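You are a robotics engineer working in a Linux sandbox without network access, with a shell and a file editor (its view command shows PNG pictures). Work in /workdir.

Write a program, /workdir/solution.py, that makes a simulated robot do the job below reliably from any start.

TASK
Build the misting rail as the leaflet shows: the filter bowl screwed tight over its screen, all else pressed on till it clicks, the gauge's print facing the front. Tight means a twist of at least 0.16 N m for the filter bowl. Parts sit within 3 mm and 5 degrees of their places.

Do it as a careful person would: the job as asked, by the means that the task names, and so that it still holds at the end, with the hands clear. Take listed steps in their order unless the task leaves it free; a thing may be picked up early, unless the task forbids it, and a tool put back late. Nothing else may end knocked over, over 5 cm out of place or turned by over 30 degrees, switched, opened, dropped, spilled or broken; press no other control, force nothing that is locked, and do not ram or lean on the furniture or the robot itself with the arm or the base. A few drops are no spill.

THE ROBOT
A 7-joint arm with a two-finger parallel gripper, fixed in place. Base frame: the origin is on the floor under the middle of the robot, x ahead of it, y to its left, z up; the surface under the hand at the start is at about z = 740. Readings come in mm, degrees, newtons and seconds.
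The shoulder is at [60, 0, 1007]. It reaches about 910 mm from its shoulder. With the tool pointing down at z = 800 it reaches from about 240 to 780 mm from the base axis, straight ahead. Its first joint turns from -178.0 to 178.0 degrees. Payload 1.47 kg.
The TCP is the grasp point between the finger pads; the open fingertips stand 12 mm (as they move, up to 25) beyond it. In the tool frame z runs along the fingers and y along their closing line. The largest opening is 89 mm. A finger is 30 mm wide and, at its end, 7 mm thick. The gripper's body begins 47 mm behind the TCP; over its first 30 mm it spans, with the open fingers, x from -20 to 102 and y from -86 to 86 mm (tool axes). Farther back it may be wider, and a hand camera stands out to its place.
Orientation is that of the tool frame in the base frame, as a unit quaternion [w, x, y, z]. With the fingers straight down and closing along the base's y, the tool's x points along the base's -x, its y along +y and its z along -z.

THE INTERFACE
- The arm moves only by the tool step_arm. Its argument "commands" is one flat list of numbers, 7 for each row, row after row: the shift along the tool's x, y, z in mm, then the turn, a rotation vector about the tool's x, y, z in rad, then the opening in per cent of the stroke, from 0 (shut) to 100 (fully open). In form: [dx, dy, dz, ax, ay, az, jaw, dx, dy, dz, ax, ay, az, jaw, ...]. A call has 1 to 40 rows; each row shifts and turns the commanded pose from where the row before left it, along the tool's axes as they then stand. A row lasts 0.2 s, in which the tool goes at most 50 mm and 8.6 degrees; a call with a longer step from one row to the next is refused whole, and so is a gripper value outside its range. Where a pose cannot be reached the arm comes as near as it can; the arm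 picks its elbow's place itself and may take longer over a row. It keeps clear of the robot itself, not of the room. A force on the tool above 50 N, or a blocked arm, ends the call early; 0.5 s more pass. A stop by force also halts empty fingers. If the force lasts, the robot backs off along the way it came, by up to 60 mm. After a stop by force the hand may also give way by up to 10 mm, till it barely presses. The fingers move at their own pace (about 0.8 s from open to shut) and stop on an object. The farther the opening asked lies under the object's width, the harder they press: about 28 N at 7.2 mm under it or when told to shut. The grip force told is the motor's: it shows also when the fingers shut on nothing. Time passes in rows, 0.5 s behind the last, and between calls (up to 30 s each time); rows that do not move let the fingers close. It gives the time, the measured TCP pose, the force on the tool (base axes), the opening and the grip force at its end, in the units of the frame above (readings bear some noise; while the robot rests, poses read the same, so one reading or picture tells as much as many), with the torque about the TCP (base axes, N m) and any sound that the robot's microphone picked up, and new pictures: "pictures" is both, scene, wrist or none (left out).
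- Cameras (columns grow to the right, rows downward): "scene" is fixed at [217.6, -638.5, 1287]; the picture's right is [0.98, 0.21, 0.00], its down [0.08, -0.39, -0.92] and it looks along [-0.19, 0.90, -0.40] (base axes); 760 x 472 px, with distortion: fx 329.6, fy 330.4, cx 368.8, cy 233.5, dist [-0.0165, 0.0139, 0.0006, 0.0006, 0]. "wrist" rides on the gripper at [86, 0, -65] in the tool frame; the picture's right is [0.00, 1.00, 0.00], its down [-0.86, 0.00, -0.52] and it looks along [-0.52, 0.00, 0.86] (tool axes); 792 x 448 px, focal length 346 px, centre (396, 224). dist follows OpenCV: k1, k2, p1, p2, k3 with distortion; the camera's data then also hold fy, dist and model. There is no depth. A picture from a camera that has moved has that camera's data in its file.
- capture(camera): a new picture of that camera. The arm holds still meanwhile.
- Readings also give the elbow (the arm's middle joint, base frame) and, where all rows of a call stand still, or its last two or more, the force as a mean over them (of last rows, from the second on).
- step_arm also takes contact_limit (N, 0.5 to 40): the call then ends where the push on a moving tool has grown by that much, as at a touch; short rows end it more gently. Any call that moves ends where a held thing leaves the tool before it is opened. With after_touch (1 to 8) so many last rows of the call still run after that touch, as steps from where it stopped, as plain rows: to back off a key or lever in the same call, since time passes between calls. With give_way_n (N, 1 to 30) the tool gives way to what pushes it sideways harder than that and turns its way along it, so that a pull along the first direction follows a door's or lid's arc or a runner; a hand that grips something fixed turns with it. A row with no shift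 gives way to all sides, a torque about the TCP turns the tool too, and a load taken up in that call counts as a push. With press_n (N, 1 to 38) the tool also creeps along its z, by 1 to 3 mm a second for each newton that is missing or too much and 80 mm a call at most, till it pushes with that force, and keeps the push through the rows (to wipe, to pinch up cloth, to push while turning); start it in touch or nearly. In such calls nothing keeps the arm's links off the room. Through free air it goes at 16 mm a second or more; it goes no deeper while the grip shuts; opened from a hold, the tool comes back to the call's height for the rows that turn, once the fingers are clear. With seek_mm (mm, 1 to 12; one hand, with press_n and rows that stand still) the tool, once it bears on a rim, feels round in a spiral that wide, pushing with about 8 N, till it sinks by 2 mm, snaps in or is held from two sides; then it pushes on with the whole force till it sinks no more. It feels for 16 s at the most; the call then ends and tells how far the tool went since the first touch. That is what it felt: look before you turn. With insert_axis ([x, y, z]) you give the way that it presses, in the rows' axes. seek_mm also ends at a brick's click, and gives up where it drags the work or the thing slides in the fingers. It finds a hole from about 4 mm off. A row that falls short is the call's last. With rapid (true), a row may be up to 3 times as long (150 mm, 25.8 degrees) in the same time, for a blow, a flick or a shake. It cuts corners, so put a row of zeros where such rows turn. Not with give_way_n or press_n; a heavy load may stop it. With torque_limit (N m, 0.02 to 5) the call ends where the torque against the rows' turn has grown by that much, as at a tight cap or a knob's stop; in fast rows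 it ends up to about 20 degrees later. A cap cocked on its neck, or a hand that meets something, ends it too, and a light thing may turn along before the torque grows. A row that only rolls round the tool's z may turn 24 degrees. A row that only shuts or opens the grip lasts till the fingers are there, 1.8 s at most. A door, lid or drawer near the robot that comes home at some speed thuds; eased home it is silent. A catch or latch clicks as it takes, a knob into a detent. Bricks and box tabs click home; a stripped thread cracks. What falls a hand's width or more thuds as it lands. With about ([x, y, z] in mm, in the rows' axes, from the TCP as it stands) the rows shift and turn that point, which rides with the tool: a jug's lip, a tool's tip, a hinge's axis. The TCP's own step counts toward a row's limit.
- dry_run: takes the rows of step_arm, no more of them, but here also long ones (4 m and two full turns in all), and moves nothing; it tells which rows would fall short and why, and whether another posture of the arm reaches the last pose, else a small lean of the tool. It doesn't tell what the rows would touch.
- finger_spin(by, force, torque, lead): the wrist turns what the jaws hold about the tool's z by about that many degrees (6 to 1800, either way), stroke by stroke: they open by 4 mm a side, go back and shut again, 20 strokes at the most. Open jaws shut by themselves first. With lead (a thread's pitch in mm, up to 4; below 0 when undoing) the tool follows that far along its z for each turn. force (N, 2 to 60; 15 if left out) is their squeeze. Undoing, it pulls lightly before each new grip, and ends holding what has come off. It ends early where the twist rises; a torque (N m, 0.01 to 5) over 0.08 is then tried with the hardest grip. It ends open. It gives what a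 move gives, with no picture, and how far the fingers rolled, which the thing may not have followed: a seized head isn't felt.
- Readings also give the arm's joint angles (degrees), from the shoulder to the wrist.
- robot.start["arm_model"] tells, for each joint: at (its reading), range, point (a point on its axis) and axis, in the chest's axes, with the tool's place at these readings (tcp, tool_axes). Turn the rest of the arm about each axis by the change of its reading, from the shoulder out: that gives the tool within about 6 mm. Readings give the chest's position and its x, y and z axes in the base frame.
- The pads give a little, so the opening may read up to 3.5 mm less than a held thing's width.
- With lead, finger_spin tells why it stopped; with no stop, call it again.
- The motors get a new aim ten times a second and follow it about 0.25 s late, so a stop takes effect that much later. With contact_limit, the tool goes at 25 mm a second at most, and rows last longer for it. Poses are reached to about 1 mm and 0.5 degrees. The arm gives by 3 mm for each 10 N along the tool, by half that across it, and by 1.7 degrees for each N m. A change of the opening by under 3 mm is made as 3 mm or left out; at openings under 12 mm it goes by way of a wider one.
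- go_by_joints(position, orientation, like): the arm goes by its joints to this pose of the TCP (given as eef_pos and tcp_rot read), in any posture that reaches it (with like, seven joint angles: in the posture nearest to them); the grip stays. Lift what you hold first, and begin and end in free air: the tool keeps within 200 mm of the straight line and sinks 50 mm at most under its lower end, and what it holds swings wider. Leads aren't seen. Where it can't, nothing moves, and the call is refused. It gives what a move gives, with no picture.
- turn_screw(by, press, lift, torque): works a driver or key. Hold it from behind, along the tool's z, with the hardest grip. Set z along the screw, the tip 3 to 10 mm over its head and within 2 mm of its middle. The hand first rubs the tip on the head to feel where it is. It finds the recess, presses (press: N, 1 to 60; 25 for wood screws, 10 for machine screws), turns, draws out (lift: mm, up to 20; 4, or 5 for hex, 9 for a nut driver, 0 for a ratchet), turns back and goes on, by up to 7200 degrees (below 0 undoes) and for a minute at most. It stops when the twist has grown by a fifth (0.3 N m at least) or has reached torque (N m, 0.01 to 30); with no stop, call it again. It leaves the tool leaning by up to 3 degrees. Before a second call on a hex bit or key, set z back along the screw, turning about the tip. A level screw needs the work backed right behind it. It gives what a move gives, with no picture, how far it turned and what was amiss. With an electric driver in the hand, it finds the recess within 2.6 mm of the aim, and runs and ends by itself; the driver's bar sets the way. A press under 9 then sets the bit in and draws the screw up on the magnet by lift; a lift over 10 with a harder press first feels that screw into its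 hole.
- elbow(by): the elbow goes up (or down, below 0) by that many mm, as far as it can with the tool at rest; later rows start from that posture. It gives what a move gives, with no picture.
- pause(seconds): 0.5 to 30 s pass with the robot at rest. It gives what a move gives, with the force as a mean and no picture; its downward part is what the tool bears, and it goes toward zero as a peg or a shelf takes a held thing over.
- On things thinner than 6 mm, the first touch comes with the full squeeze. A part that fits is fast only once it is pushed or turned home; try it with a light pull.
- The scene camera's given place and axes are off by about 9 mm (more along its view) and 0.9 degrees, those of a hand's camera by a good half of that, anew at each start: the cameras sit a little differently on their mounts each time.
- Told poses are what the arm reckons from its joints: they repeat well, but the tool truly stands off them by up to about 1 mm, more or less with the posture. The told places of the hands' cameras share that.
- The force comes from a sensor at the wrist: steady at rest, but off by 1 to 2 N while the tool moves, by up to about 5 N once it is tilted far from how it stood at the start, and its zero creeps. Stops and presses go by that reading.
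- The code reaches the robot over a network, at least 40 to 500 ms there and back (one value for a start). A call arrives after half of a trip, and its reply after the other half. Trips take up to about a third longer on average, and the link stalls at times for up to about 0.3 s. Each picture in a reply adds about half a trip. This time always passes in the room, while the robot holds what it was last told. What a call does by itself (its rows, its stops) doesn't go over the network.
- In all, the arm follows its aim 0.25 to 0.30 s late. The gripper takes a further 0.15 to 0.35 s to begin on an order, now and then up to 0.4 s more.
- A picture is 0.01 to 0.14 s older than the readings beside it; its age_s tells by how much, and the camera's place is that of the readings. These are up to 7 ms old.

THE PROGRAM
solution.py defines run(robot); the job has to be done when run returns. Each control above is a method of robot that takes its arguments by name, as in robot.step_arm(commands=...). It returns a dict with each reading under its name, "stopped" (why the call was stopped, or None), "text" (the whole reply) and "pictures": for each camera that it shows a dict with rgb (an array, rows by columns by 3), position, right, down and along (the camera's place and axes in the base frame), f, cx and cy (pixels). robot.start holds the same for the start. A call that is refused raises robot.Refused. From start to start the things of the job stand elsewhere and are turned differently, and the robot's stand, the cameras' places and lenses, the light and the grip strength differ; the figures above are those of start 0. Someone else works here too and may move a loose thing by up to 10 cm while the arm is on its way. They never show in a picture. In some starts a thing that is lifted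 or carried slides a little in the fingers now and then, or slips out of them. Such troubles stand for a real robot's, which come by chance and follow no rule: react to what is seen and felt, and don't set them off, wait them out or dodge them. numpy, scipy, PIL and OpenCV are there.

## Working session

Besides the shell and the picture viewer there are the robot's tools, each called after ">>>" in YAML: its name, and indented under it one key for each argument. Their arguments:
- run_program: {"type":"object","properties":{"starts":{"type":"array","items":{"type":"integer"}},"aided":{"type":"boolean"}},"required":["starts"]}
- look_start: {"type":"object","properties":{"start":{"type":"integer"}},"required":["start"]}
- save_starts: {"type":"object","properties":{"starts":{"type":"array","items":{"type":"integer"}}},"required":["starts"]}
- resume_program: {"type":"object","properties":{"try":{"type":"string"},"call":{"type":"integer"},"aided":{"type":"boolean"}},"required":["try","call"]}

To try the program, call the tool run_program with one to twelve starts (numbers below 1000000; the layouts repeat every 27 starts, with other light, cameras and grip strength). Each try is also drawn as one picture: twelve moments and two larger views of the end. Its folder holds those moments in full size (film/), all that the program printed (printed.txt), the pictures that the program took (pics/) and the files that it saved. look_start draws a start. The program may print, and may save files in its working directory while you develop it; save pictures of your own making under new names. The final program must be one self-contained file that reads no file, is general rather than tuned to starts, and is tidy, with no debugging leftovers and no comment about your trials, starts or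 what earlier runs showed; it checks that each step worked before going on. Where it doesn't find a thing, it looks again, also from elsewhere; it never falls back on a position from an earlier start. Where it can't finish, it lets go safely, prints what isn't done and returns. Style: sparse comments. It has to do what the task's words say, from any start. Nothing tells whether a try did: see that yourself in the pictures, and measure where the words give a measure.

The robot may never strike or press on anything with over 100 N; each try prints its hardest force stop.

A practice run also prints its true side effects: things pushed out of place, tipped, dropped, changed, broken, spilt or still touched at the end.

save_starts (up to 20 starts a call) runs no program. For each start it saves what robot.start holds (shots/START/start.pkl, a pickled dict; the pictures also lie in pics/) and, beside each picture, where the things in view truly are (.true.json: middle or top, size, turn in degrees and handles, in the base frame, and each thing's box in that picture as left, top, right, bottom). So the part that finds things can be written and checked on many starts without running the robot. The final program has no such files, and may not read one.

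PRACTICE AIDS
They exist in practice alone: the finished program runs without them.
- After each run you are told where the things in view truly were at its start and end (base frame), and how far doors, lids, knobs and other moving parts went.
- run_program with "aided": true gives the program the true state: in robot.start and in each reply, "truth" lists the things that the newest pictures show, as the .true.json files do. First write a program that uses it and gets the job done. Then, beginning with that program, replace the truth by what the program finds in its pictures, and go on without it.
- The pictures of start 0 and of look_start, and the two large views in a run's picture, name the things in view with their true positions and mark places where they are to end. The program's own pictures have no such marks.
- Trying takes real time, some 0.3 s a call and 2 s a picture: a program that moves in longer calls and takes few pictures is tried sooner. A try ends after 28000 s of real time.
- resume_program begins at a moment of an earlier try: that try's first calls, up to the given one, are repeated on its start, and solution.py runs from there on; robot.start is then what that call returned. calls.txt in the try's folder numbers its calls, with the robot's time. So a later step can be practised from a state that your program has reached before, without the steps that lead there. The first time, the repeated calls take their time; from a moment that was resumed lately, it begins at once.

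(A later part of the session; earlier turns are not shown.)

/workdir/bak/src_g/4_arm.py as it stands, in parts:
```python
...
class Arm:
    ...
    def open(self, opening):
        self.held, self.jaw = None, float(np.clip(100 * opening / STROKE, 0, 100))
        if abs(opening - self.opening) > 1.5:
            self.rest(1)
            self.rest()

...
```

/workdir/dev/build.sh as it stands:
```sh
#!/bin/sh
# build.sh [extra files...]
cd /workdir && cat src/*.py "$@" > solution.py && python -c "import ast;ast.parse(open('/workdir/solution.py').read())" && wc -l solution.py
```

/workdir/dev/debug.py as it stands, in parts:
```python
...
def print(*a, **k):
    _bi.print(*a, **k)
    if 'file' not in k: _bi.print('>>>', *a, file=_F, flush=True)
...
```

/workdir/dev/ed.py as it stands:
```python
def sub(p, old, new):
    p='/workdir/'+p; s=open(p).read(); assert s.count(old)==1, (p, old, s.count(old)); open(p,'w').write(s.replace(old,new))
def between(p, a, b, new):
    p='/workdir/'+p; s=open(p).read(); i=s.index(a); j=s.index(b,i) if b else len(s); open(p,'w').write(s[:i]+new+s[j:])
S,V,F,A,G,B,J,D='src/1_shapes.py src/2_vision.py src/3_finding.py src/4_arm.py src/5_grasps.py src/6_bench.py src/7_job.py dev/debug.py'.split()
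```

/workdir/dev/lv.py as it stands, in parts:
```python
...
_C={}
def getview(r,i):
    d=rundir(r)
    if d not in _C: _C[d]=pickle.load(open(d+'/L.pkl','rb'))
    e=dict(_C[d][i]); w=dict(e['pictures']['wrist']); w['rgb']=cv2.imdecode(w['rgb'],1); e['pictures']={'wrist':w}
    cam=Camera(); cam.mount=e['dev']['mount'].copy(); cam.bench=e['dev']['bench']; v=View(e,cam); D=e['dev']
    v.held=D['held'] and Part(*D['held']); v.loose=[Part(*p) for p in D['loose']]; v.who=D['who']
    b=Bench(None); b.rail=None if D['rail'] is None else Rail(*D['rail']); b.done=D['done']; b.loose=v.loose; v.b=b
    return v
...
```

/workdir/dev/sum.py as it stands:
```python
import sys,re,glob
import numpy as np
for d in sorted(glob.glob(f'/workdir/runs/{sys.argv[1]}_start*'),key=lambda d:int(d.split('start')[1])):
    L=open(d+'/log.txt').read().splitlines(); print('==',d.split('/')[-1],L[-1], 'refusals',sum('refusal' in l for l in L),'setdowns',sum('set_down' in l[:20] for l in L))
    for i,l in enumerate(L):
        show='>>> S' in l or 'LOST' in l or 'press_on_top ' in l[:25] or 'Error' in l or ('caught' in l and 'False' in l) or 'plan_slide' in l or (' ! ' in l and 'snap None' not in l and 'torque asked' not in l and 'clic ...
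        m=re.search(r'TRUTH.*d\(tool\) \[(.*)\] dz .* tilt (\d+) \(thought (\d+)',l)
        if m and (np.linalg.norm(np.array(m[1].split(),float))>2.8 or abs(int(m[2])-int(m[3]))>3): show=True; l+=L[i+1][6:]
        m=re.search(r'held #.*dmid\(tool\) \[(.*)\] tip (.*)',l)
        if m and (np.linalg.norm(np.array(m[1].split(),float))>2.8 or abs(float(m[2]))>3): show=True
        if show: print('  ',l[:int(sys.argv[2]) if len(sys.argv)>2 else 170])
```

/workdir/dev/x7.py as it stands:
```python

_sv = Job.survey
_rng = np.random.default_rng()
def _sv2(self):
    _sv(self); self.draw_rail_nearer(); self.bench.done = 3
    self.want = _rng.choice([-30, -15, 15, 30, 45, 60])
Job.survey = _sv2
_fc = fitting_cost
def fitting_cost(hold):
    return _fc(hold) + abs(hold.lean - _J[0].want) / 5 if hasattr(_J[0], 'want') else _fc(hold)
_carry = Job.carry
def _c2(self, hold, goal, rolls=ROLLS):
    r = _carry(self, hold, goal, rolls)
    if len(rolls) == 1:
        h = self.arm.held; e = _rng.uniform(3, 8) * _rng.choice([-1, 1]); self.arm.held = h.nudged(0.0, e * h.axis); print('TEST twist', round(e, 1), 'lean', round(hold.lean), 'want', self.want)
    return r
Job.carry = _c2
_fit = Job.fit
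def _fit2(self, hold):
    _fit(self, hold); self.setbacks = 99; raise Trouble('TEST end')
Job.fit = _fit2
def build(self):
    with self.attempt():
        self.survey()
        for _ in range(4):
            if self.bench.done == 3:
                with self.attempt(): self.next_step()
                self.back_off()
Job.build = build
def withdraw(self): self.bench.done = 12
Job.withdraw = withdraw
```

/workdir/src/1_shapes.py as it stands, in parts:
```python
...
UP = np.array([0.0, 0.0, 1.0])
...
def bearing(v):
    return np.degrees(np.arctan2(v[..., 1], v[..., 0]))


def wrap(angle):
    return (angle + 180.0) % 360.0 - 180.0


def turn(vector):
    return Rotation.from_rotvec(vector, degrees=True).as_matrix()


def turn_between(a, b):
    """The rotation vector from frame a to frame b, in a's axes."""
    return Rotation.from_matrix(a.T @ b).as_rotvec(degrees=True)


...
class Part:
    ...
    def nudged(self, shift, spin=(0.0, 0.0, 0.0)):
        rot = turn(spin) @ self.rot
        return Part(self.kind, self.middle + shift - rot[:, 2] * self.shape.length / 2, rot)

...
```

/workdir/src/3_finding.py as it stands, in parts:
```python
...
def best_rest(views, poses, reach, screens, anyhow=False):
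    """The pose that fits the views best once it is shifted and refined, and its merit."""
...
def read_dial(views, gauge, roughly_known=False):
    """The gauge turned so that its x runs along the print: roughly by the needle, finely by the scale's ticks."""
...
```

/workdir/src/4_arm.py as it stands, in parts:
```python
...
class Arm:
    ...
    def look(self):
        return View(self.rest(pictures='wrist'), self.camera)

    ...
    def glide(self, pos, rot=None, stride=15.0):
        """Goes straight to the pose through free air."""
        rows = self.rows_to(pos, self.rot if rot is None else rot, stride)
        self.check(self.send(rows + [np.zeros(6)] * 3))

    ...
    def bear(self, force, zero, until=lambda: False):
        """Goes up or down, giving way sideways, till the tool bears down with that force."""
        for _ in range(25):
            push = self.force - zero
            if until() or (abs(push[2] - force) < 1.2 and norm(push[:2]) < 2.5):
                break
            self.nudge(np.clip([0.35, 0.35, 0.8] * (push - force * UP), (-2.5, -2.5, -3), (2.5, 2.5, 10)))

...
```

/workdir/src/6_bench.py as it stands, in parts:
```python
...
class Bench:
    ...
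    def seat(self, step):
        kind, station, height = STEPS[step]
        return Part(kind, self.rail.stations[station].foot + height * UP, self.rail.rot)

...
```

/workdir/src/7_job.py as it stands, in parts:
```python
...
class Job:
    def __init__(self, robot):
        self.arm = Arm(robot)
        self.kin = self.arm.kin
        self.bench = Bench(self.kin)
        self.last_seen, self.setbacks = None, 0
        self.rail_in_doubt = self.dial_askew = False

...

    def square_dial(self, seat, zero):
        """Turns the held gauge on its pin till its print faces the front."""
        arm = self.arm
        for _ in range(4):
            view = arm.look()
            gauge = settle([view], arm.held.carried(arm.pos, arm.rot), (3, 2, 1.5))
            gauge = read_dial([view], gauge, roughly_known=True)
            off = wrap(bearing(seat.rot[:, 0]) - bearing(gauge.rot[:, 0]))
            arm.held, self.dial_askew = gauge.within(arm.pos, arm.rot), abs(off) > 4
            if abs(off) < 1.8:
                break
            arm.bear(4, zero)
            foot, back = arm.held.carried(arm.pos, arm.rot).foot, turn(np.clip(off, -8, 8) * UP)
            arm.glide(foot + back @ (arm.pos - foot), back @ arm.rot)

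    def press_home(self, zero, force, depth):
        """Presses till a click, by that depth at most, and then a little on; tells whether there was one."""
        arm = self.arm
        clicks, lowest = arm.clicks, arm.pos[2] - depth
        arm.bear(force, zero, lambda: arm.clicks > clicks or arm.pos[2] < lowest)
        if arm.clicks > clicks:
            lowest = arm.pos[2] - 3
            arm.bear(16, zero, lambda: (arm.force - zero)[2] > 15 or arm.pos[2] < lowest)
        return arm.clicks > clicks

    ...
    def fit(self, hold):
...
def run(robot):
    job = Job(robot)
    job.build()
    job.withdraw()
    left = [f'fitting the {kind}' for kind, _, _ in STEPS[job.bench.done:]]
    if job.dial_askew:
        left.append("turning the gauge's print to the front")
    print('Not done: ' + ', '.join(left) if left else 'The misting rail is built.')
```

View /workdir/pics/m.png

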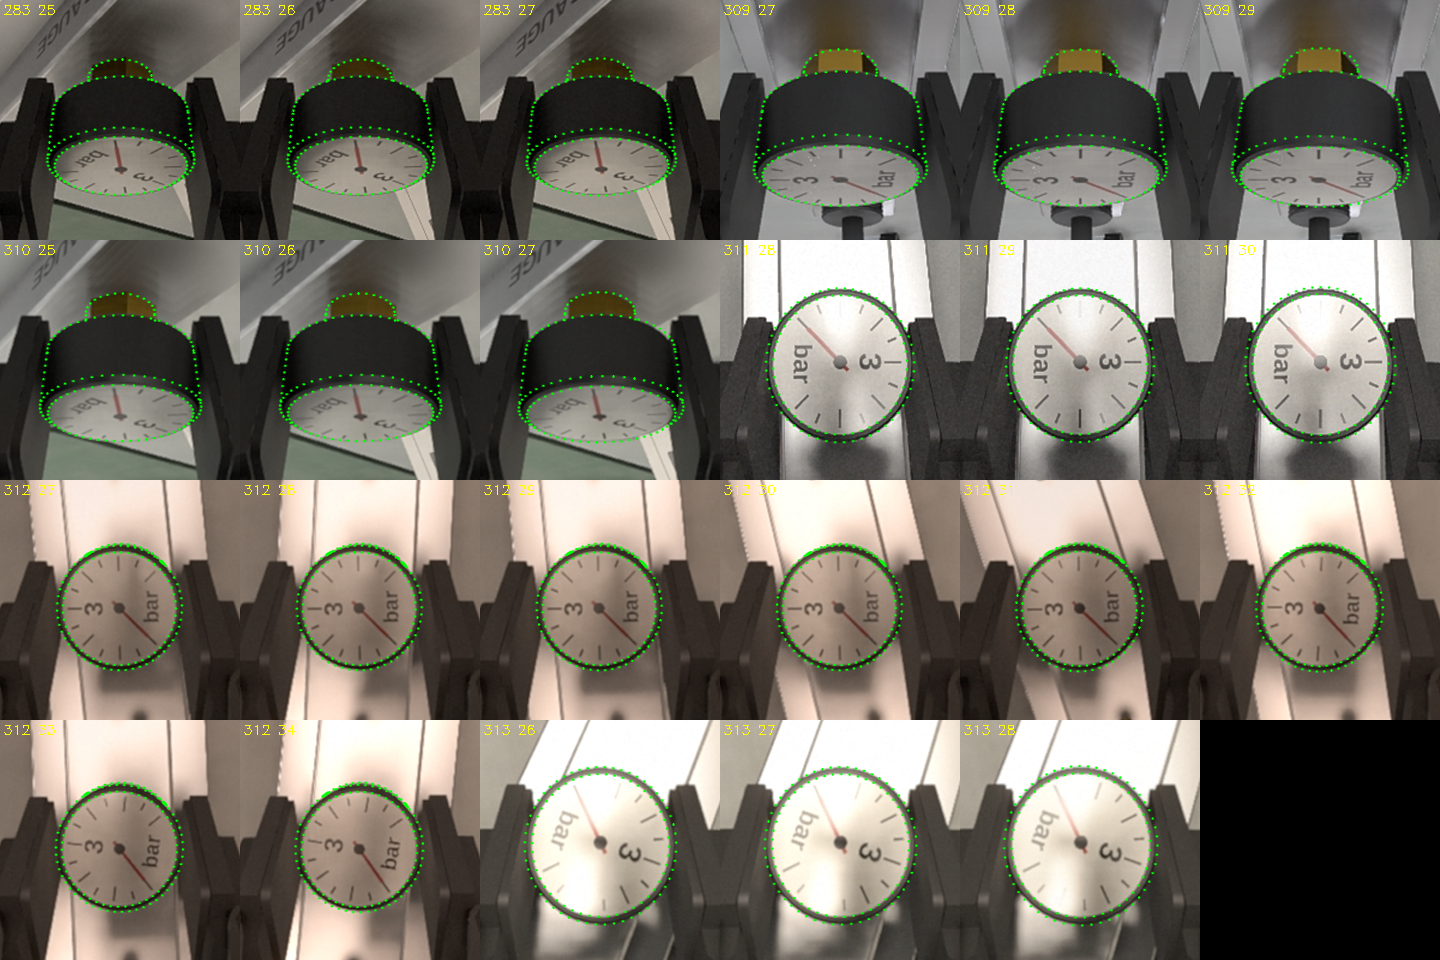

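```bash
cd /workdir && cat > dev/t44.py <<'EOF'
exec(open('/workdir/dev/lv.py').read().split("if __name__")[0])
def on_pin(v,seat):
    return best_rest([v],[seat.nudged(h*UP) for h in (-1,0,1,2,3,4.5)],5,[])
def on_pin3(v,seat):
    m,g=best_rest([v],[seat.nudged(h*UP) for h in (0,2,4)],5,[])
    g=g.nudged(fit([v],lambda x:([g.nudged(x)],None),(3,3,3),(3,2,1.5)))
    return m,g
for d in sorted(glob.glob('/workdir/runs/'+sys.argv[1]+'_*')):
  r=d.split('/')[-1]; getview(r,0); L=_C[d]
  for i,e in enumerate(L):
    if 'square_dial' in e['dev']['who']:
        v=getview(r,i); seat=v.b.seat(3); s=''
        for f in (on_pin,on_pin3):
          for off in ([0,0,0],[1,1,-1.4],[-2,1,1.5]):
            m,g=f(v,seat.nudged(np.array(off,float)))
            dd=read_dial([v],g,True); s+=f' {m:.2f}/{wrap(bearing(dd.rot[:,0])-bearing(seat.rot[:,0])):5.1f}/z{g.foot[2]-776:4.1f}'
          s+=' |'
        print(r[-3:],i,s)
EOF
python3 dev/t44.py 070
```

```text
283 25  0.64/ -4.5/z 1.0 0.65/ -4.5/z 0.6 0.64/ -5.0/z 0.5 | 0.61/ -4.5/z 0.8 0.65/ -4.5/z 0.8 0.60/ -4.5/z 0.9 |
283 26  0.63/ -0.0/z 1.0 0.63/ -0.5/z 0.6 0.65/ -0.5/z 0.5 | 0.60/ -0.0/z 1.0 0.63/ -0.0/z 1.0 0.61/  0.0/z 1.0 |
283 27  0.64/  0.0/z 0.0 0.65/ -0.5/z-0.4 0.62/  0.0/z 0.5 | 0.64/  0.0/z-0.1 0.62/  0.0/z-0.0 0.58/  0.0/z 0.1 |
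309 27  0.61/ -2.5/z 1.0 0.62/ -2.5/z 0.6 0.61/ -2.5/z 0.5 | 0.57/ -2.5/z 0.8 0.62/ -2.5/z 0.8 0.57/ -2.5/z 0.8 |
309 28  0.61/  0.0/z 1.0 0.62/ -0.0/z 0.6 0.61/ -0.0/z 0.5 | 0.55/ -0.0/z 0.9 0.62/ -0.0/z 0.9 0.58/  0.0/z 1.0 |
309 29  0.62/  0.0/z 0.0 0.61/ -0.0/z-0.4 0.60/  0.0/z 0.5 | 0.62/  0.0/z-0.0 0.59/  0.0/z-0.0 0.48/  0.0/z 0.2 |
310 25  0.56/ -5.0/z 1.0 0.58/ -5.0/z 0.6 0.57/ -5.0/z 0.5 | 0.56/ -5.0/z 0.7 0.58/ -5.0/z 0.7 0.54/ -5.0/z 0.8 |
310 26  0.51/  0.5/z 1.0 0.51/  0.5/z 0.6 0.51/  0.5/z 0.5 | 0.49/  0.5/z 0.6 0.51/  0.5/z 0.6 0.50/  0.5/z 0.7 |
310 27  0.54/  1.0/z 0.0 0.54/  0.5/z-0.4 0.51/  1.0/z 0.5 | 0.54/  0.5/z-0.3 0.51/  0.5/z-0.2 0.46/  0.5/z-0.1 |
311 28  0.85/ -3.0/z 0.0 0.86/ -3.0/z 0.6 0.85/ -3.0/z 0.5 | 0.85/ -3.0/z 0.8 0.86/ -3.0/z 0.8 0.85/ -3.0/z 0.8 |
311 29  0.79/  0.0/z 1.0 0.80/ -0.0/z 0.6 0.80/ -0.0/z 0.5 | 0.79/ -0.0/z 0.9 0.80/ -0.0/z 0.9 0.79/  0.0/z 0.9 |
311 30  0.82/  0.0/z 0.0 0.82/  0.0/z-0.4 0.81/  0.0/z 0.5 | 0.82/  0.0/z-0.4 0.81/ -0.0/z-0.4 0.78/  0.0/z-0.3 |
312 27  0.54/ -5.0/z 1.0 0.54/ -5.0/z 0.6 0.55/ -5.0/z 1.5 | 0.53/ -5.0/z 1.2 0.54/ -5.0/z 1.2 0.55/ -5.0/z 1.2 |
312 28  0.57/  3.5/z 0.0 0.57/  3.5/z-0.4 0.56/  3.5/z 0.5 | 0.57/  3.0/z 1.1 0.56/  3.0/z 1.1 0.54/  3.0/z 1.2 |
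312 29  0.58/ -4.5/z 0.0 0.58/ -4.5/z 0.6 0.58/ -4.5/z 0.5 | 0.58/ -4.5/z 0.9 0.58/ -4.5/z 0.9 0.56/ -4.5/z 1.1 |
312 30  0.61/-13.0/z 1.0 0.60/-13.0/z 0.6 0.60/-13.0/z 1.5 | 0.61/-13.0/z 1.3 0.60/-13.0/z 1.2 0.60/-13.0/z 1.3 |
312 31  0.52/-17.5/z 0.0 0.52/-17.5/z-0.4 0.51/-17.5/z 0.5 | 0.52/-17.5/z 0.1 0.51/-17.5/z 0.1 0.47/-17.5/z 0.2 |
312 32  0.60/-13.0/z-1.0 0.61/-13.0/z-1.4 0.59/-13.0/z 0.5 | 0.59/-13.0/z 0.1 0.61/-13.0/z-0.1 0.55/-13.0/z 0.2 |
312 33  0.57/ -8.5/z-1.0 0.56/ -8.5/z-1.4 0.54/ -9.0/z 0.5 | 0.56/ -9.0/z-0.0 0.56/ -9.0/z-0.2 0.50/ -9.0/z 0.1 |
312 34  0.64/ -4.5/z-1.0 0.64/ -4.5/z-0.4 0.64/ -4.5/z 0.5 | 0.64/ -4.5/z-0.2 0.64/ -4.5/z-0.2 0.61/ -4.5/z-0.1 |
313 26  0.76/  4.0/z 0.0 0.76/  4.0/z 0.6 0.76/  4.0/z 0.5 | 0.76/  4.0/z 1.3 0.76/  4.0/z 1.3 0.75/  4.0/z 1.4 |
313 27  0.75/ -0.0/z 0.0 0.76/ -0.5/z 0.6 0.76/ -0.0/z 0.5 | 0.75/ -0.5/z 1.2 0.76/ -0.5/z 1.3 0.75/ -0.5/z 1.3 |
313 28  0.74/ -0.0/z-1.0 0.74/ -0.0/z-1.4 0.73/  0.0/z 0.5 | 0.73/ -0.0/z 0.2 0.74/ -0.0/z 0.1 0.71/  0.0/z 0.3 |
```

```bash
cd /workdir && cat > /tmp/e4.py <<'EOF'
exec(open('/workdir/dev/ed.py').read())
between(J, "    def square_dial(self, seat, zero):", "    def press_home", '''    def square_dial(self, seat, zero):
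        """Turns the held gauge on its pin till its print is seen to face the front."""
        arm = self.arm
        for _ in range(6):
            views = [arm.look()]
            merit, gauge = best_rest(views, [seat.nudged(height * UP) for height in range(-1, 5)], 5, [])
            if merit < 0.33:
                break
            off = turn_between(read_dial(views, gauge, roughly_known=True).rot, seat.rot)[2]
            self.dial_square = abs(off) < 4
            if abs(off) < 1.8:
                break
            arm.bear(4, zero)
            back = turn(np.clip(off, -8, 8) * UP)
            arm.glide(gauge.foot + back @ (arm.pos - gauge.foot), back @ arm.rot)

''')
sub(J, "self.rail_in_doubt = self.dial_askew = False", "self.rail_in_doubt = self.dial_square = False")
sub(J, """    if job.dial_askew:
        left.append("turning the gauge's print to the front")
""", """    if not job.dial_square:
        left.append("seeing that the gauge's print faces the front")
""")
EOF
python3 /tmp/e4.py; grep -n "def turn_between" -A4 src/1_shapes.py; grep -n "wrap(" src/*.py; sed -i 's/\[-30, -15, 15, 30, 45, 60\]/[-30, 0, 15, 30, 30, 60]/' dev/x7.py; dev/build.sh dev/debug.py dev/x7.py
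```

```text
56:def turn_between(a, b):
57-    """The rotation vector from frame a to frame b, in a's axes."""
58-    return Rotation.from_matrix(a.T @ b).as_rotvec(degrees=True)
59-
60-
src/1_shapes.py:48:def wrap(angle):
src/3_finding.py:356:    near = np.abs(wrap(angles - rough)) < 11
2401 solution.py
```

>>> run_program:
  starts: [312,306,308,301]

```text
start 312: the program ran to its end; ended at 173 s after 84 calls; force stops 0; side effects: none; picture: runs/071_start312/film.png
truly, at the start (base frame, mm): mist manifold middle [666.0, 78.0, 768.0], turned 97.0 degrees; filter screen middle [662.0, 475.0, 757.0], turned 73.0 degrees; filter bowl middle [601.0, 431.0, 767.0], turned -84.0 degrees; valve wheel middle [698.0, 354.0, 753.0], turned -119.0 degrees; pressure gauge middle [613.0, 355.0, 755.0], turned 42.0 degrees; long riser middle [465.0, 215.0, 808.0], turned -92.0 degrees; blue nozzle middle [523.0, 269.0, 750.0], turned 27.0 degrees; short riser middle [460.0, 83.0, 788.0], turned -92.0 degrees; orange nozzle middle [485.0, -53.0, 750.0], turned 172.0 degrees; short riser middle [462.0, 127.0, 788.0], turned -92.0 degrees; orange nozzle middle [417.0, -8.0, 750.0], turned -77.0 degrees; long riser middle [463.0, 171.0, 808.0], turned -92.0 degrees; blue nozzle middle [576.0, 196.0, 750.0], turned 99.0 degrees; peg strip middle [462.0, 149.0, 753.0], turned -92.0 degrees
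truly, at the end (base frame, mm): mist manifold middle [666.0, 78.0, 768.0], turned 97.0 degrees; filter screen middle [662.0, 475.0, 757.0], turned 73.0 degrees; filter bowl middle [601.0, 431.0, 767.0], turned -84.0 degrees; valve wheel middle [698.0, 354.0, 753.0], turned -119.0 degrees; pressure gauge middle [668.0, 57.0, 791.0], turned 97.0 degrees; long riser middle [465.0, 215.0, 808.0], turned -92.0 degrees; blue nozzle middle [523.0, 269.0, 750.0], turned 27.0 degrees; short riser middle [460.0, 83.0, 788.0], turned -92.0 degrees; orange nozzle middle [485.0, -53.0, 750.0], turned 172.0 degrees; short riser middle [462.0, 127.0, 788.0], turned -92.0 degrees; orange nozzle middle [417.0, -8.0, 750.0], turned -77.0 degrees; long riser middle [463.0, 171.0, 808.0], turned -92.0 degrees; blue nozzle middle [576.0, 196.0, 750.0], turned 99.0 degrees; misting rail leaflet middle [887.0, 201.0, 873.0], turned -83.0 degrees; peg strip middle [462.0, 149.0, 753.0], turned -92.0 degrees; stock orchid middle [959.0, -259.0, 858.0], turned -70.0 degrees
TEST twist -5.5 lean 15 want 15
Setback: TEST end.
The misting rail is built.

start 306: the program ran to its end; ended at 242 s after 120 calls; force stops 0; side effects: none; picture: runs/071_start306/film.png
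truly, at the start (base frame, mm): mist manifold middle [719.0, 123.0, 768.0], turned 116.0 degrees; filter screen middle [559.0, 482.0, 757.0], turned -60.0 degrees; filter bowl middle [775.0, 439.0, 759.0], turned -172.0 degrees; valve wheel middle [700.0, 507.0, 753.0], turned -13.0 degrees; pressure gauge middle [645.0, 378.0, 755.0], turned 58.0 degrees; long riser middle [530.0, 282.0, 808.0], turned -84.0 degrees; blue nozzle middle [495.0, -42.0, 750.0], turned -141.0 degrees; short riser middle [544.0, 151.0, 788.0], turned -84.0 degrees; orange nozzle middle [571.0, -48.0, 750.0], turned -15.0 degrees; short riser middle [540.0, 195.0, 788.0], turned -84.0 degrees; orange nozzle middle [629.0, -132.0, 750.0], turned -161.0 degrees; long riser middle [535.0, 238.0, 808.0], turned -84.0 degrees; blue nozzle middle [509.0, -96.0, 750.0], turned -120.0 degrees; peg strip middle [537.0, 217.0, 753.0], turned -84.0 degrees; blue seedling pot middle [578.0, 660.0, 787.0], turned 9.0 degrees
truly, at the end (base frame, mm): mist manifold middle [698.0, 123.0, 768.0], turned 116.0 degrees; filter screen middle [559.0, 482.0, 757.0], turned -60.0 degrees; filter bowl middle [775.0, 439.0, 759.0], turned -172.0 degrees; pressure gauge middle [708.0, 103.0, 791.0], turned 115.0 degrees; long riser middle [530.0, 282.0, 808.0], turned -84.0 degrees; blue nozzle middle [495.0, -42.0, 750.0], turned -141.0 degrees; short riser middle [544.0, 151.0, 788.0], turned -84.0 degrees; orange nozzle middle [571.0, -48.0, 750.0], turned -15.0 degrees; short riser middle [540.0, 195.0, 788.0], turned -84.0 degrees; orange nozzle middle [629.0, -132.0, 750.0], turned -161.0 degrees; long riser middle [535.0, 238.0, 808.0], turned -84.0 degrees; blue nozzle middle [509.0, -96.0, 750.0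], turned -120.0 degrees; peg strip middle [537.0, 217.0, 753.0], turned -84.0 degrees; misting rail leaflet middle [992.0, 221.0, 873.0], turned -79.0 degrees
TEST twist 5.8 lean 30 want 30
Setback: TEST end.
The misting rail is built.

start 308: the program ran to its end; ended at 239 s after 126 calls; force stops 0; side effects: none; picture: runs/071_start308/film.png
truly, at the start (base frame, mm): mist manifold middle [704.0, 225.0, 768.0], turned -90.0 degrees; filter screen middle [555.0, 351.0, 757.0], turned -143.0 degrees; filter bowl middle [746.0, 513.0, 759.0], turned 144.0 degrees; valve wheel middle [476.0, 528.0, 753.0], turned 25.0 degrees; pressure gauge middle [509.0, 416.0, 755.0], turned -135.0 degrees; long riser middle [517.0, 253.0, 808.0], turned -80.0 degrees; blue nozzle middle [440.0, -33.0, 750.0], turned -139.0 degrees; short riser middle [541.0, 123.0, 788.0], turned -80.0 degrees; orange nozzle middle [640.0, -39.0, 750.0], turned -104.0 degrees; short riser middle [533.0, 167.0, 788.0], turned -80.0 degrees; orange nozzle middle [455.0, 158.0, 750.0], turned 106.0 degrees; long riser middle [525.0, 210.0, 808.0], turned -80.0 degrees; blue nozzle middle [598.0, 198.0, 750.0], turned -95.0 degrees; peg strip middle [529.0, 188.0, 753.0], turned -80.0 degrees
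truly, at the end (base frame, mm): mist manifold middle [675.0, 206.0, 768.0], turned -90.0 degrees; filter screen middle [555.0, 351.0, 757.0], turned -143.0 degrees; filter bowl middle [746.0, 513.0, 759.0], turned 144.0 degrees; valve wheel middle [476.0, 528.0, 753.0], turned 25.0 degrees; pressure gauge middle [675.0, 228.0, 791.0], turned -90.0 degrees; long riser middle [517.0, 253.0, 808.0], turned -80.0 degrees; blue nozzle middle [440.0, -33.0, 750.0], turned -139.0 degrees; short riser middle [541.0, 123.0, 788.0], turned -80.0 degrees; orange nozzle middle [640.0, -39.0, 750.0], turned -104.0 degrees; short riser middle [533.0, 167.0, 788.0], turned -80.0 degrees; orange nozzle middle [455.0, 158.0, 750.0], turned 106.0 degrees; long riser middle [525.0, 210.0, 808.0], turned -80.0 degrees; blue nozzle middle [598.0, 198.0, 750.0], turned -95.0 degrees; peg strip middle [529.0, 188.0, 753.0], turned -80.0 degrees; misting rail leaflet middle [889.0, 131.0, 873.0], turned -95.0 degrees
TEST twist -7.6 lean -15 want -30
Setback: TEST end.
The misting rail is built.

start 301: the program ran to its end; ended at 199 s after 95 calls; force stops 0; side effects: none; picture: runs/071_start301/film.png
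truly, at the start (base frame, mm): mist manifold middle [469.0, 287.0, 768.0], turned 134.0 degrees; filter screen middle [227.0, 351.0, 757.0], turned -110.0 degrees; filter bowl middle [433.0, 543.0, 767.0], turned -83.0 degrees; valve wheel middle [250.0, 547.0, 753.0], turned 166.0 degrees; pressure gauge middle [223.0, 271.0, 755.0], turned -104.0 degrees; long riser middle [362.0, 196.0, 808.0], turned -29.0 degrees; blue nozzle middle [617.0, 276.0, 750.0], turned -27.0 degrees; short riser middle [477.0, 131.0, 788.0], turned -29.0 degrees; orange nozzle middle [594.0, 52.0, 750.0], turned -14.0 degrees; short riser middle [438.0, 153.0, 788.0], turned -29.0 degrees; orange nozzle middle [332.0, 139.0, 750.0], turned -16.0 degrees; long riser middle [400.0, 174.0, 808.0], turned -29.0 degrees; blue nozzle middle [539.0, 85.0, 750.0], turned -153.0 degrees; blue seedling pot middle [84.0, 522.0, 787.0], turned 54.0 degrees; pink seedling pot middle [144.0, 603.0, 787.0], turned 36.0 degrees
truly, at the end (base frame, mm): mist manifold middle [469.0, 287.0, 768.0], turned 134.0 degrees; filter screen middle [227.0, 351.0, 757.0], turned -110.0 degrees; filter bowl middle [433.0, 543.0, 767.0], turned -83.0 degrees; valve wheel middle [250.0, 547.0, 753.0], turned 166.0 degrees; pressure gauge middle [484.0, 271.0, 791.0], turned 135.0 degrees; long riser middle [362.0, 196.0, 808.0], turned -29.0 degrees; blue nozzle middle [617.0, 276.0, 750.0], turned -27.0 degrees; short riser middle [477.0, 131.0, 788.0], turned -29.0 degrees; short riser middle [438.0, 153.0, 788.0], turned -29.0 degrees; orange nozzle middle [332.0, 139.0, 750.0], turned -16.0 degrees; long riser middle [400.0, 174.0, 808.0], turned -29.0 degrees; blue nozzle middle [539.0, 85.0, 750.0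], turned -153.0 degrees; peg strip middle [419.0, 164.0, 753.0], turned -29.0 degrees; misting rail leaflet middle [723.0, 456.0, 873.0], turned -56.0 degrees
TEST twist -7.2 lean 30 want 30
Setback: TEST end.
The misting rail is built.
```

```bash
cd /workdir && for d in $(ls -d runs/071_*); do echo $d; grep -h "dial\|TEST twist\|LANDED pressure\|snap\|Setback\|held #" $d/log.txt | cut -c1-150; done
```

```text
runs/071_start301
[119]   dial -104.0 (was 0.0)
>>> TEST twist -7.2 lean 30 want 30
[159]   held #24 n1 m0.73 dmid(tool) [0.7 0.5 0.7] tip 0.0
[163]   held #25 n1 m0.73 dmid(tool) [ 0.1 -0.1  0.1] tip 0.0
[175]   dial 141.5 (was 134.5)
[178]   dial 135.0 (was 134.5)
[182]    ! snap None
[183]   dial 135.0 (was 134.5)
[189]   LANDED pressure gauge lean 30 err x 0.2 y 0.1 z -0.3
>>> Setback: TEST end.
runs/071_start306
[168]   dial 58.0 (was 0.0)
>>> TEST twist 5.8 lean 30 want 30
[196]   held #26 n1 m0.71 dmid(tool) [-2.4 -0.4  3.5] tip -0.4
[199]   held #27 n2 m0.71 dmid(tool) [-2.3 -0.3  3.5] tip -0.6
[206]   held #28 n1 m0.64 dmid(tool) [-0.1 -0.2 -0.1] tip 0.0
[214]   dial 111.3 (was 115.8)
[218]   dial 115.3 (was 115.8)
[224]    ! snap None
[226]   dial 115.3 (was 115.8)
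[231]   LANDED pressure gauge lean 30 err x 0.4 y 0.3 z -0.3
>>> Setback: TEST end.
runs/071_start308
[167]   dial -134.5 (was -0.0)
>>> TEST twist -7.6 lean -15 want -30
[198]   held #26 n1 m0.63 dmid(tool) [1.6 0.  2.9] tip 0.7
[201]   held #27 n2 m0.63 dmid(tool) [ 0.2 -0.1  4.1] tip 1.4
[212]   dial -79.2 (was -89.7)
[216]   dial -87.2 (was -89.7)
[218]   dial -89.7 (was -89.7)
[224]    ! snap None
[226]   dial -89.7 (was -89.7)
[229]   LANDED pressure gauge lean -13 err x 1.4 y -0.1 z -0.6
>>> Setback: TEST end.
runs/071_start312
[114]   dial 41.5 (was 0.0)
>>> TEST twist -5.5 lean 15 want 15
[135]   held #24 n1 m0.58 dmid(tool) [ 0.4 -1.   0.4] tip 0.0
[138]   held #25 n1 m0.55 dmid(tool) [0. 0. 0.] tip 0.0
[149]   dial 102.8 (was 96.8)
[152]   dial 96.8 (was 96.8)
[157]    ! snap None
[158]   dial 96.8 (was 96.8)
[163]   LANDED pressure gauge lean 15 err x 0.2 y -0.0 z -0.8
>>> Setback: TEST end.
```

```bash
cd /workdir && cp -r src bak/src_i && dev/build.sh && cp solution.py bak/final_b.py && dev/build.sh dev/debug.py
```

```text
2245 solution.py
2370 solution.py
```

>>> run_program:
  starts: [314,315,316,317,318,319,320]

```text
start 314: the program ran to its end; ended at 1019 s after 530 calls; force stops 0; side effects: none; picture: runs/072_start314/film.png
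truly, at the start (base frame, mm): mist manifold middle [640.0, 229.0, 768.0], turned 130.0 degrees; filter screen middle [264.0, 453.0, 757.0], turned -114.0 degrees; filter bowl middle [383.0, 491.0, 759.0], turned 80.0 degrees; valve wheel middle [271.0, 569.0, 753.0], turned 135.0 degrees; pressure gauge middle [298.0, 291.0, 755.0], turned -22.0 degrees; long riser middle [441.0, 163.0, 808.0], turned -37.0 degrees; blue nozzle middle [542.0, -31.0, 750.0], turned 88.0 degrees; short riser middle [547.0, 84.0, 788.0], turned -37.0 degrees; orange nozzle middle [563.0, 153.0, 750.0], turned -17.0 degrees; short riser middle [511.0, 110.0, 788.0], turned -37.0 degrees; orange nozzle middle [410.0, 377.0, 750.0], turned 94.0 degrees; long riser middle [476.0, 137.0, 808.0], turned -37.0 degrees; blue nozzle middle [623.0, 30.0, 750.0], turned 161.0 degrees; peg strip middle [494.0, 123.0, 753.0], turned -37.0 degrees; misting rail leaflet middle [684.0, 445.0, 873.0], turned -43.0 degrees
truly, at the end (base frame, mm): mist manifold middle [640.0, 229.0, 768.0], turned 130.0 degrees; filter screen middle [724.0, 127.0, 801.0], turned 154.0 degrees; filter bowl middle [724.0, 127.0, 804.0], turned -69.0 degrees; valve wheel middle [689.0, 170.0, 789.0], turned 52.0 degrees; pressure gauge middle [654.0, 212.0, 791.0], turned 129.0 degrees; long riser middle [542.0, 348.0, 830.0], turned -27.0 degrees; blue nozzle middle [623.0, 251.0, 885.0], turned -167.0 degrees; short riser middle [596.0, 283.0, 810.0], turned -17.0 degrees; orange nozzle middle [569.0, 315.0, 845.0], turned 129.0 degrees; short riser middle [569.0, 315.0, 810.0], turned 30.0 degrees; orange nozzle middle [596.0, 283.0, 845.0], turned -151.0 degrees; long riser middle [622.0, 251.0, 830.0], turned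 -28.0 degrees; blue nozzle middle [542.0, 348.0, 885.0], turned -140.0 degrees
Setback: the short riser left the fingers.
The misting rail is built.

start 315: the program ran to its end; ended at 1057 s after 563 calls; force stops 0; side effects: none; picture: runs/072_start315/film.png
truly, at the start (base frame, mm): mist manifold middle [622.0, 249.0, 768.0], turned -85.0 degrees; filter screen middle [583.0, 540.0, 757.0], turned -96.0 degrees; filter bowl middle [559.0, 477.0, 759.0], turned -47.0 degrees; valve wheel middle [434.0, 476.0, 753.0], turned -29.0 degrees; pressure gauge middle [447.0, 334.0, 755.0], turned 137.0 degrees; long riser middle [419.0, 255.0, 808.0], turned -87.0 degrees; blue nozzle middle [423.0, -10.0, 750.0], turned -170.0 degrees; short riser middle [426.0, 123.0, 788.0], turned -87.0 degrees; orange nozzle middle [530.0, 8.0, 750.0], turned -64.0 degrees; short riser middle [423.0, 167.0, 788.0], turned -87.0 degrees; orange nozzle middle [341.0, 143.0, 750.0], turned -89.0 degrees; long riser middle [421.0, 211.0, 808.0], turned -87.0 degrees; blue nozzle middle [469.0, 39.0, 750.0], turned 112.0 degrees; peg strip middle [422.0, 189.0, 753.0], turned -87.0 degrees
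truly, at the end (base frame, mm): mist manifold middle [622.0, 249.0, 768.0], turned -85.0 degrees; filter screen middle [610.0, 380.0, 801.0], turned -113.0 degrees; filter bowl middle [610.0, 381.0, 804.0], turned 133.0 degrees; valve wheel middle [615.0, 326.0, 789.0], turned -75.0 degrees; pressure gauge middle [620.0, 271.0, 791.0], turned -85.0 degrees; long riser middle [624.0, 221.0, 830.0], turned -103.0 degrees; blue nozzle middle [635.0, 96.0, 885.0], turned -161.0 degrees; short riser middle [628.0, 179.0, 810.0], turned -92.0 degrees; orange nozzle middle [628.0, 179.0, 845.0], turned -165.0 degrees; short riser middle [631.0, 137.0, 810.0], turned -113.0 degrees; orange nozzle middle [631.0, 137.0, 845.0], turned -72.0 degrees; long riser middle [635.0, 96.0, 830.0], turned -119.0 degrees; blue nozzle middle [624.0, 221.0, 885.0], turned 88.0 degrees
Setback: the blue nozzle is not where it was seen.
The misting rail is built.

start 316: the program ran to its end; ended at 1046 s after 519 calls; force stops 0; side effects: none; picture: runs/072_start316/film.png
truly, at the start (base frame, mm): mist manifold middle [473.0, 256.0, 768.0], turned 56.0 degrees; filter screen middle [56.0, 647.0, 757.0], turned -62.0 degrees; filter bowl middle [164.0, 792.0, 767.0], turned -41.0 degrees; valve wheel middle [81.0, 798.0, 753.0], turned -42.0 degrees; pressure gauge middle [112.0, 575.0, 755.0], turned -130.0 degrees; long riser middle [127.0, 460.0, 808.0], turned -38.0 degrees; blue nozzle middle [301.0, 397.0, 750.0], turned -30.0 degrees; short riser middle [231.0, 378.0, 788.0], turned -38.0 degrees; orange nozzle middle [100.0, 401.0, 750.0], turned -167.0 degrees; short riser middle [196.0, 405.0, 788.0], turned -38.0 degrees; orange nozzle middle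 [341.0, 332.0, 750.0], turned 176.0 degrees; long riser middle [161.0, 433.0, 808.0], turned -38.0 degrees; blue nozzle middle [144.0, 296.0, 750.0], turned -150.0 degrees; peg strip middle [179.0, 419.0, 753.0], turned -38.0 degrees; misting rail leaflet middle [386.0, 607.0, 873.0], turned -43.0 degrees
truly, at the end (base frame, mm): mist manifold middle [472.0, 256.0, 768.0], turned 56.0 degrees; filter screen middle [397.0, 147.0, 801.0], turned -131.0 degrees; filter bowl middle [398.0, 147.0, 804.0], turned -156.0 degrees; valve wheel middle [429.0, 192.0, 789.0], turned 135.0 degrees; pressure gauge middle [460.0, 238.0, 791.0], turned 56.0 degrees; long riser middle [488.0, 279.0, 830.0], turned -91.0 degrees; blue nozzle middle [488.0, 279.0, 885.0], turned 127.0 degrees; short riser middle [511.0, 314.0, 810.0], turned -72.0 degrees; orange nozzle middle [535.0, 349.0, 845.0], turned -45.0 degrees; short riser middle [535.0, 349.0, 810.0], turned -143.0 degrees; orange nozzle middle [511.0, 314.0, 845.0], turned 147.0 degrees; long riser middle [558.0, 384.0, 830.0], turned -81.0 degrees; blue nozzle middle [558.0, 384.0, 885.0], turned -54.0 degrees
The misting rail is built.

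start 317: the program ran to its end; ended at 1069 s after 603 calls; force stops 0; side effects: none; picture: runs/072_start317/film.png
truly, at the start (base frame, mm): mist manifold middle [646.0, 283.0, 768.0], turned -96.0 degrees; filter screen middle [494.0, 547.0, 757.0], turned 74.0 degrees; filter bowl middle [627.0, 640.0, 759.0], turned 55.0 degrees; valve wheel middle [401.0, 399.0, 753.0], turned 125.0 degrees; pressure gauge middle [429.0, 510.0, 755.0], turned -71.0 degrees; long riser middle [472.0, 383.0, 808.0], turned -92.0 degrees; blue nozzle middle [487.0, 480.0, 750.0], turned 163.0 degrees; short riser middle [468.0, 251.0, 788.0], turned -92.0 degrees; orange nozzle middle [544.0, 276.0, 750.0], turned 130.0 degrees; short riser middle [469.0, 295.0, 788.0], turned -92.0 degrees; orange nozzle middle [446.0, 186.0, 750.0], turned -172.0 degrees; long riser middle [471.0, 339.0, 808.0], turned -92.0 degrees; blue nozzle middle [384.0, 216.0, 750.0], turned 168.0 degrees
truly, at the end (base frame, mm): mist manifold middle [605.0, 285.0, 768.0], turned -96.0 degrees; filter screen middle [618.0, 416.0, 801.0], turned 61.0 degrees; filter bowl middle [618.0, 417.0, 804.0], turned -145.0 degrees; valve wheel middle [613.0, 362.0, 789.0], turned 160.0 degrees; pressure gauge middle [607.0, 307.0, 791.0], turned -96.0 degrees; long riser middle [589.0, 132.0, 830.0], turned -119.0 degrees; blue nozzle middle [602.0, 257.0, 885.0], turned 133.0 degrees; short riser middle [598.0, 216.0, 810.0], turned -98.0 degrees; orange nozzle middle [598.0, 216.0, 845.0], turned -163.0 degrees; short riser middle [594.0, 174.0, 810.0], turned -99.0 degrees; orange nozzle middle [594.0, 174.0, 845.0], turned -93.0 degrees; long riser middle [602.0, 257.0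, 830.0], turned -107.0 degrees; blue nozzle middle [589.0, 132.0, 885.0], turned -86.0 degrees
The misting rail is built.

start 318: the program ran to its end; ended at 1352 s after 645 calls; force stops 0; side effects: none; picture: runs/072_start318/film.png
truly, at the start (base frame, mm): mist manifold middle [622.0, 329.0, 768.0], turned -90.0 degrees; filter screen middle [654.0, 550.0, 757.0], turned -155.0 degrees; filter bowl middle [718.0, 559.0, 759.0], turned -9.0 degrees; valve wheel middle [478.0, 489.0, 753.0], turned 112.0 degrees; pressure gauge middle [493.0, 562.0, 755.0], turned -139.0 degrees; long riser middle [526.0, 415.0, 808.0], turned -99.0 degrees; blue nozzle middle [701.0, 214.0, 750.0], turned 149.0 degrees; short riser middle [506.0, 285.0, 788.0], turned -99.0 degrees; orange nozzle middle [412.0, 151.0, 750.0], turned -101.0 degrees; short riser middle [512.0, 328.0, 788.0], turned -99.0 degrees; orange nozzle middle [443.0, 49.0, 750.0], turned -135.0 degrees; long riser middle [519.0, 372.0, 808.0], turned -99.0 degrees; blue nozzle middle [449.0, 316.0, 750.0], turned -106.0 degrees; peg strip middle [516.0, 350.0, 753.0], turned -99.0 degrees
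truly, at the end (base frame, mm): mist manifold middle [605.0, 305.0, 768.0], turned -90.0 degrees; filter screen middle [604.0, 437.0, 801.0], turned -86.0 degrees; filter bowl middle [605.0, 437.0, 804.0], turned 166.0 degrees; valve wheel middle [605.0, 382.0, 789.0], turned 39.0 degrees; pressure gauge middle [605.0, 327.0, 791.0], turned -90.0 degrees; long riser middle [605.0, 277.0, 830.0], turned -119.0 degrees; blue nozzle middle [606.0, 151.0, 885.0], turned -39.0 degrees; short riser middle [605.0, 235.0, 810.0], turned -110.0 degrees; orange nozzle middle [606.0, 193.0, 845.0], turned -90.0 degrees; short riser middle [606.0, 193.0, 810.0], turned -89.0 degrees; orange nozzle middle [605.0, 235.0, 845.0], turned -161.0 degrees; long riser middle [606.0, 151.0, 830.0], turned -119.0 degrees; blue nozzle middle [605.0, 277.0, 885.0], turned 119.0 degrees
Setback: the long riser left the fingers.
The misting rail is built.

start 319: the program ran to its end; ended at 1292 s after 728 calls; force stops 0; side effects: none; picture: runs/072_start319/film.png
truly, at the start (base frame, mm): mist manifold middle [676.0, 333.0, 768.0], turned -89.0 degrees; filter screen middle [551.0, 447.0, 757.0], turned 15.0 degrees; filter bowl middle [664.0, 567.0, 759.0], turned -30.0 degrees; valve wheel middle [444.0, 190.0, 753.0], turned 109.0 degrees; pressure gauge middle [564.0, 504.0, 755.0], turned -23.0 degrees; long riser middle [538.0, 369.0, 808.0], turned -92.0 degrees; blue nozzle middle [484.0, 75.0, 750.0], turned -151.0 degrees; short riser middle [533.0, 238.0, 788.0], turned -92.0 degrees; orange nozzle middle [608.0, 21.0, 750.0], turned -13.0 degrees; short riser middle [535.0, 282.0, 788.0], turned -92.0 degrees; orange nozzle middle [593.0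, 179.0, 750.0], turned 59.0 degrees; long riser middle [536.0, 326.0, 808.0], turned -92.0 degrees; blue nozzle middle [615.0, 105.0, 750.0], turned 109.0 degrees
truly, at the end (base frame, mm): mist manifold middle [634.0, 263.0, 768.0], turned -90.0 degrees; filter screen middle [633.0, 395.0, 801.0], turned 6.0 degrees; filter bowl middle [634.0, 395.0, 804.0], turned 36.0 degrees; valve wheel middle [634.0, 340.0, 789.0], turned 49.0 degrees; pressure gauge middle [634.0, 285.0, 791.0], turned -90.0 degrees; long riser middle [634.0, 109.0, 830.0], turned -122.0 degrees; blue nozzle middle [634.0, 109.0, 885.0], turned -141.0 degrees; short riser middle [634.0, 193.0, 810.0], turned -101.0 degrees; orange nozzle middle [634.0, 193.0, 845.0], turned -170.0 degrees; short riser middle [634.0, 151.0, 810.0], turned -80.0 degrees; orange nozzle middle [634.0, 151.0, 845.0], turned -59.0 degrees; long riser middle [634.0, 235.0, 830.0], turned -101.0 degrees; blue nozzle middle [634.0, 235.0, 885.0], turned 162.0 degrees
Setback: the filter head is still too far.
The misting rail is built.

start 320: the program ran to its end; ended at 1092 s after 565 calls; force stops 0; side effects: none; picture: runs/072_start320/film.png
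truly, at the start (base frame, mm): mist manifold middle [672.0, 54.0, 768.0], turned -87.0 degrees; filter screen middle [622.0, 434.0, 757.0], turned -59.0 degrees; filter bowl middle [690.0, 573.0, 759.0], turned -72.0 degrees; valve wheel middle [679.0, 449.0, 753.0], turned 152.0 degrees; pressure gauge middle [429.0, 419.0, 755.0], turned -126.0 degrees; long riser middle [456.0, 169.0, 808.0], turned -75.0 degrees; blue nozzle middle [582.0, 235.0, 750.0], turned -155.0 degrees; short riser middle [491.0, 41.0, 788.0], turned -75.0 degrees; orange nozzle middle [585.0, 162.0, 750.0], turned -85.0 degrees; short riser middle [480.0, 84.0, 788.0], turned -75.0 degrees; orange nozzle middle [581.0, 356.0, 750.0], turned -123.0 degrees; long riser middle [468.0, 126.0, 808.0], turned -75.0 degrees; blue nozzle middle [527.0, 302.0, 750.0], turned -162.0 degrees; peg strip middle [474.0, 105.0, 753.0], turned -75.0 degrees
truly, at the end (base frame, mm): mist manifold middle [671.0, 55.0, 768.0], turned -87.0 degrees; filter screen middle [664.0, 186.0, 801.0], turned -73.0 degrees; filter bowl middle [664.0, 186.0, 804.0], turned 148.0 degrees; valve wheel middle [667.0, 131.0, 789.0], turned 175.0 degrees; pressure gauge middle [670.0, 77.0, 791.0], turned -87.0 degrees; long riser middle [673.0, 27.0, 830.0], turned -93.0 degrees; blue nozzle middle [673.0, 27.0, 885.0], turned 76.0 degrees; short riser middle [675.0, -15.0, 810.0], turned -82.0 degrees; orange nozzle middle [677.0, -57.0, 845.0], turned 162.0 degrees; short riser middle [677.0, -57.0, 810.0], turned -112.0 degrees; orange nozzle middle [675.0, -15.0, 845.0], turned -176.0 degrees; long riser middle [679.0, -99.0, 830.0], turned -102.0 degrees; blue nozzle middle [679.0, -99.0, 885.0], turned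 -98.0 degrees
Setback: the filter bowl is not where it was seen.
The misting rail is built.
```

```bash
cd /workdir && python3 dev/sum.py 072 170 | head -60
```

```text
== 072_start314 [1019] END done 12 cpu 85 refusals 4 setdowns 1
   [524]    ! thud the held thing left the tool; the commanded pose is now the measured one
   [524]   LOST short riser from [516.3 108.9 905.8] at [528.6 201.3 920.9] ['run', 'build', 'next_step', 'fit', 'carry', 'travel', 'swing']  | joint angles: [15.2, 17.9, 4.
   >>> Setback: the short riser left the fingers.
== 072_start315 [1057] END done 12 cpu 77 refusals 4 setdowns 2
   >>> Setback: the blue nozzle is not where it was seen.
   [945]   held #60 n1 m0.70 dmid(tool) [-2.7 -0.1 -1.2] tip -1.6
   [949]   held #61 n2 m0.75 dmid(tool) [-4.  -0.  -0.4] tip -3.6
== 072_start316 [1046] END done 12 cpu 68 refusals 1 setdowns 1
== 072_start317 [1069] END done 12 cpu 107 refusals 2 setdowns 4
   [105] plan_slide (696.00) -> ([-45.   5.   0.] (orange nozzle@[551.8 265.4 750. ]/[-0.66, 0.75, 0.0]) .)  
== 072_start318 [1352] END done 12 cpu 129 refusals 2 setdowns 4
   [114] plan_slide (696.00) -> ([-15. -35.   0.] () .)  
   [270]    ! None stopped in row 6: the held thing left the tool; the commanded pose is now the measured one
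   [270]   LOST long riser from [526.4 415.  861.6] at [526.9 415.  905.9] ['take', 'rise', '_g', 'glide', 'send', '_c', 'call'] .6, 0.0, 65.1, -17.9] | elbow: [211.2, 136.0
   >>> Setback: the long riser left the fingers.
   [414]   held #32 n1 m0.60 dmid(tool) [-2.1  0.   2.5] tip 0.0
   [418]   held #33 n2 m0.59 dmid(tool) [-2.   0.1  2.3] tip -0.0
== 072_start319 [1292] END done 12 cpu 103 refusals 3 setdowns 6
   [108] plan_slide (696.00) -> ([-50. -60.   0.] (blue nozzle@[620.9  93.2 750. ]/[-0.34, 0.94, 0.0] orange nozzle@[586.6 167.7 750. ]/[0.51, 0.86, 0.0]) .)  
   >>> Setback: the filter head is still too far.
   [251] plan_slide (696.00) -> ([ 10. -35.   0.] () .)  
   [1131]   held #68 n1 m0.66 dmid(tool) [-2.   0.1 -2.1] tip -0.0
   [1134]   held #69 n2 m0.63 dmid(tool) [-2.1 -0.1 -2.1] tip -0.0
== 072_start320 [1092] END done 12 cpu 89 refusals 2 setdowns 2
   [130]   held #22 n1 m0.49 dmid(tool) [-7.6 -0.1  2.1] tip 2.6
   >>> Setback: the filter bowl is not where it was seen.
   [993] caught  -> False z 883.5 
```

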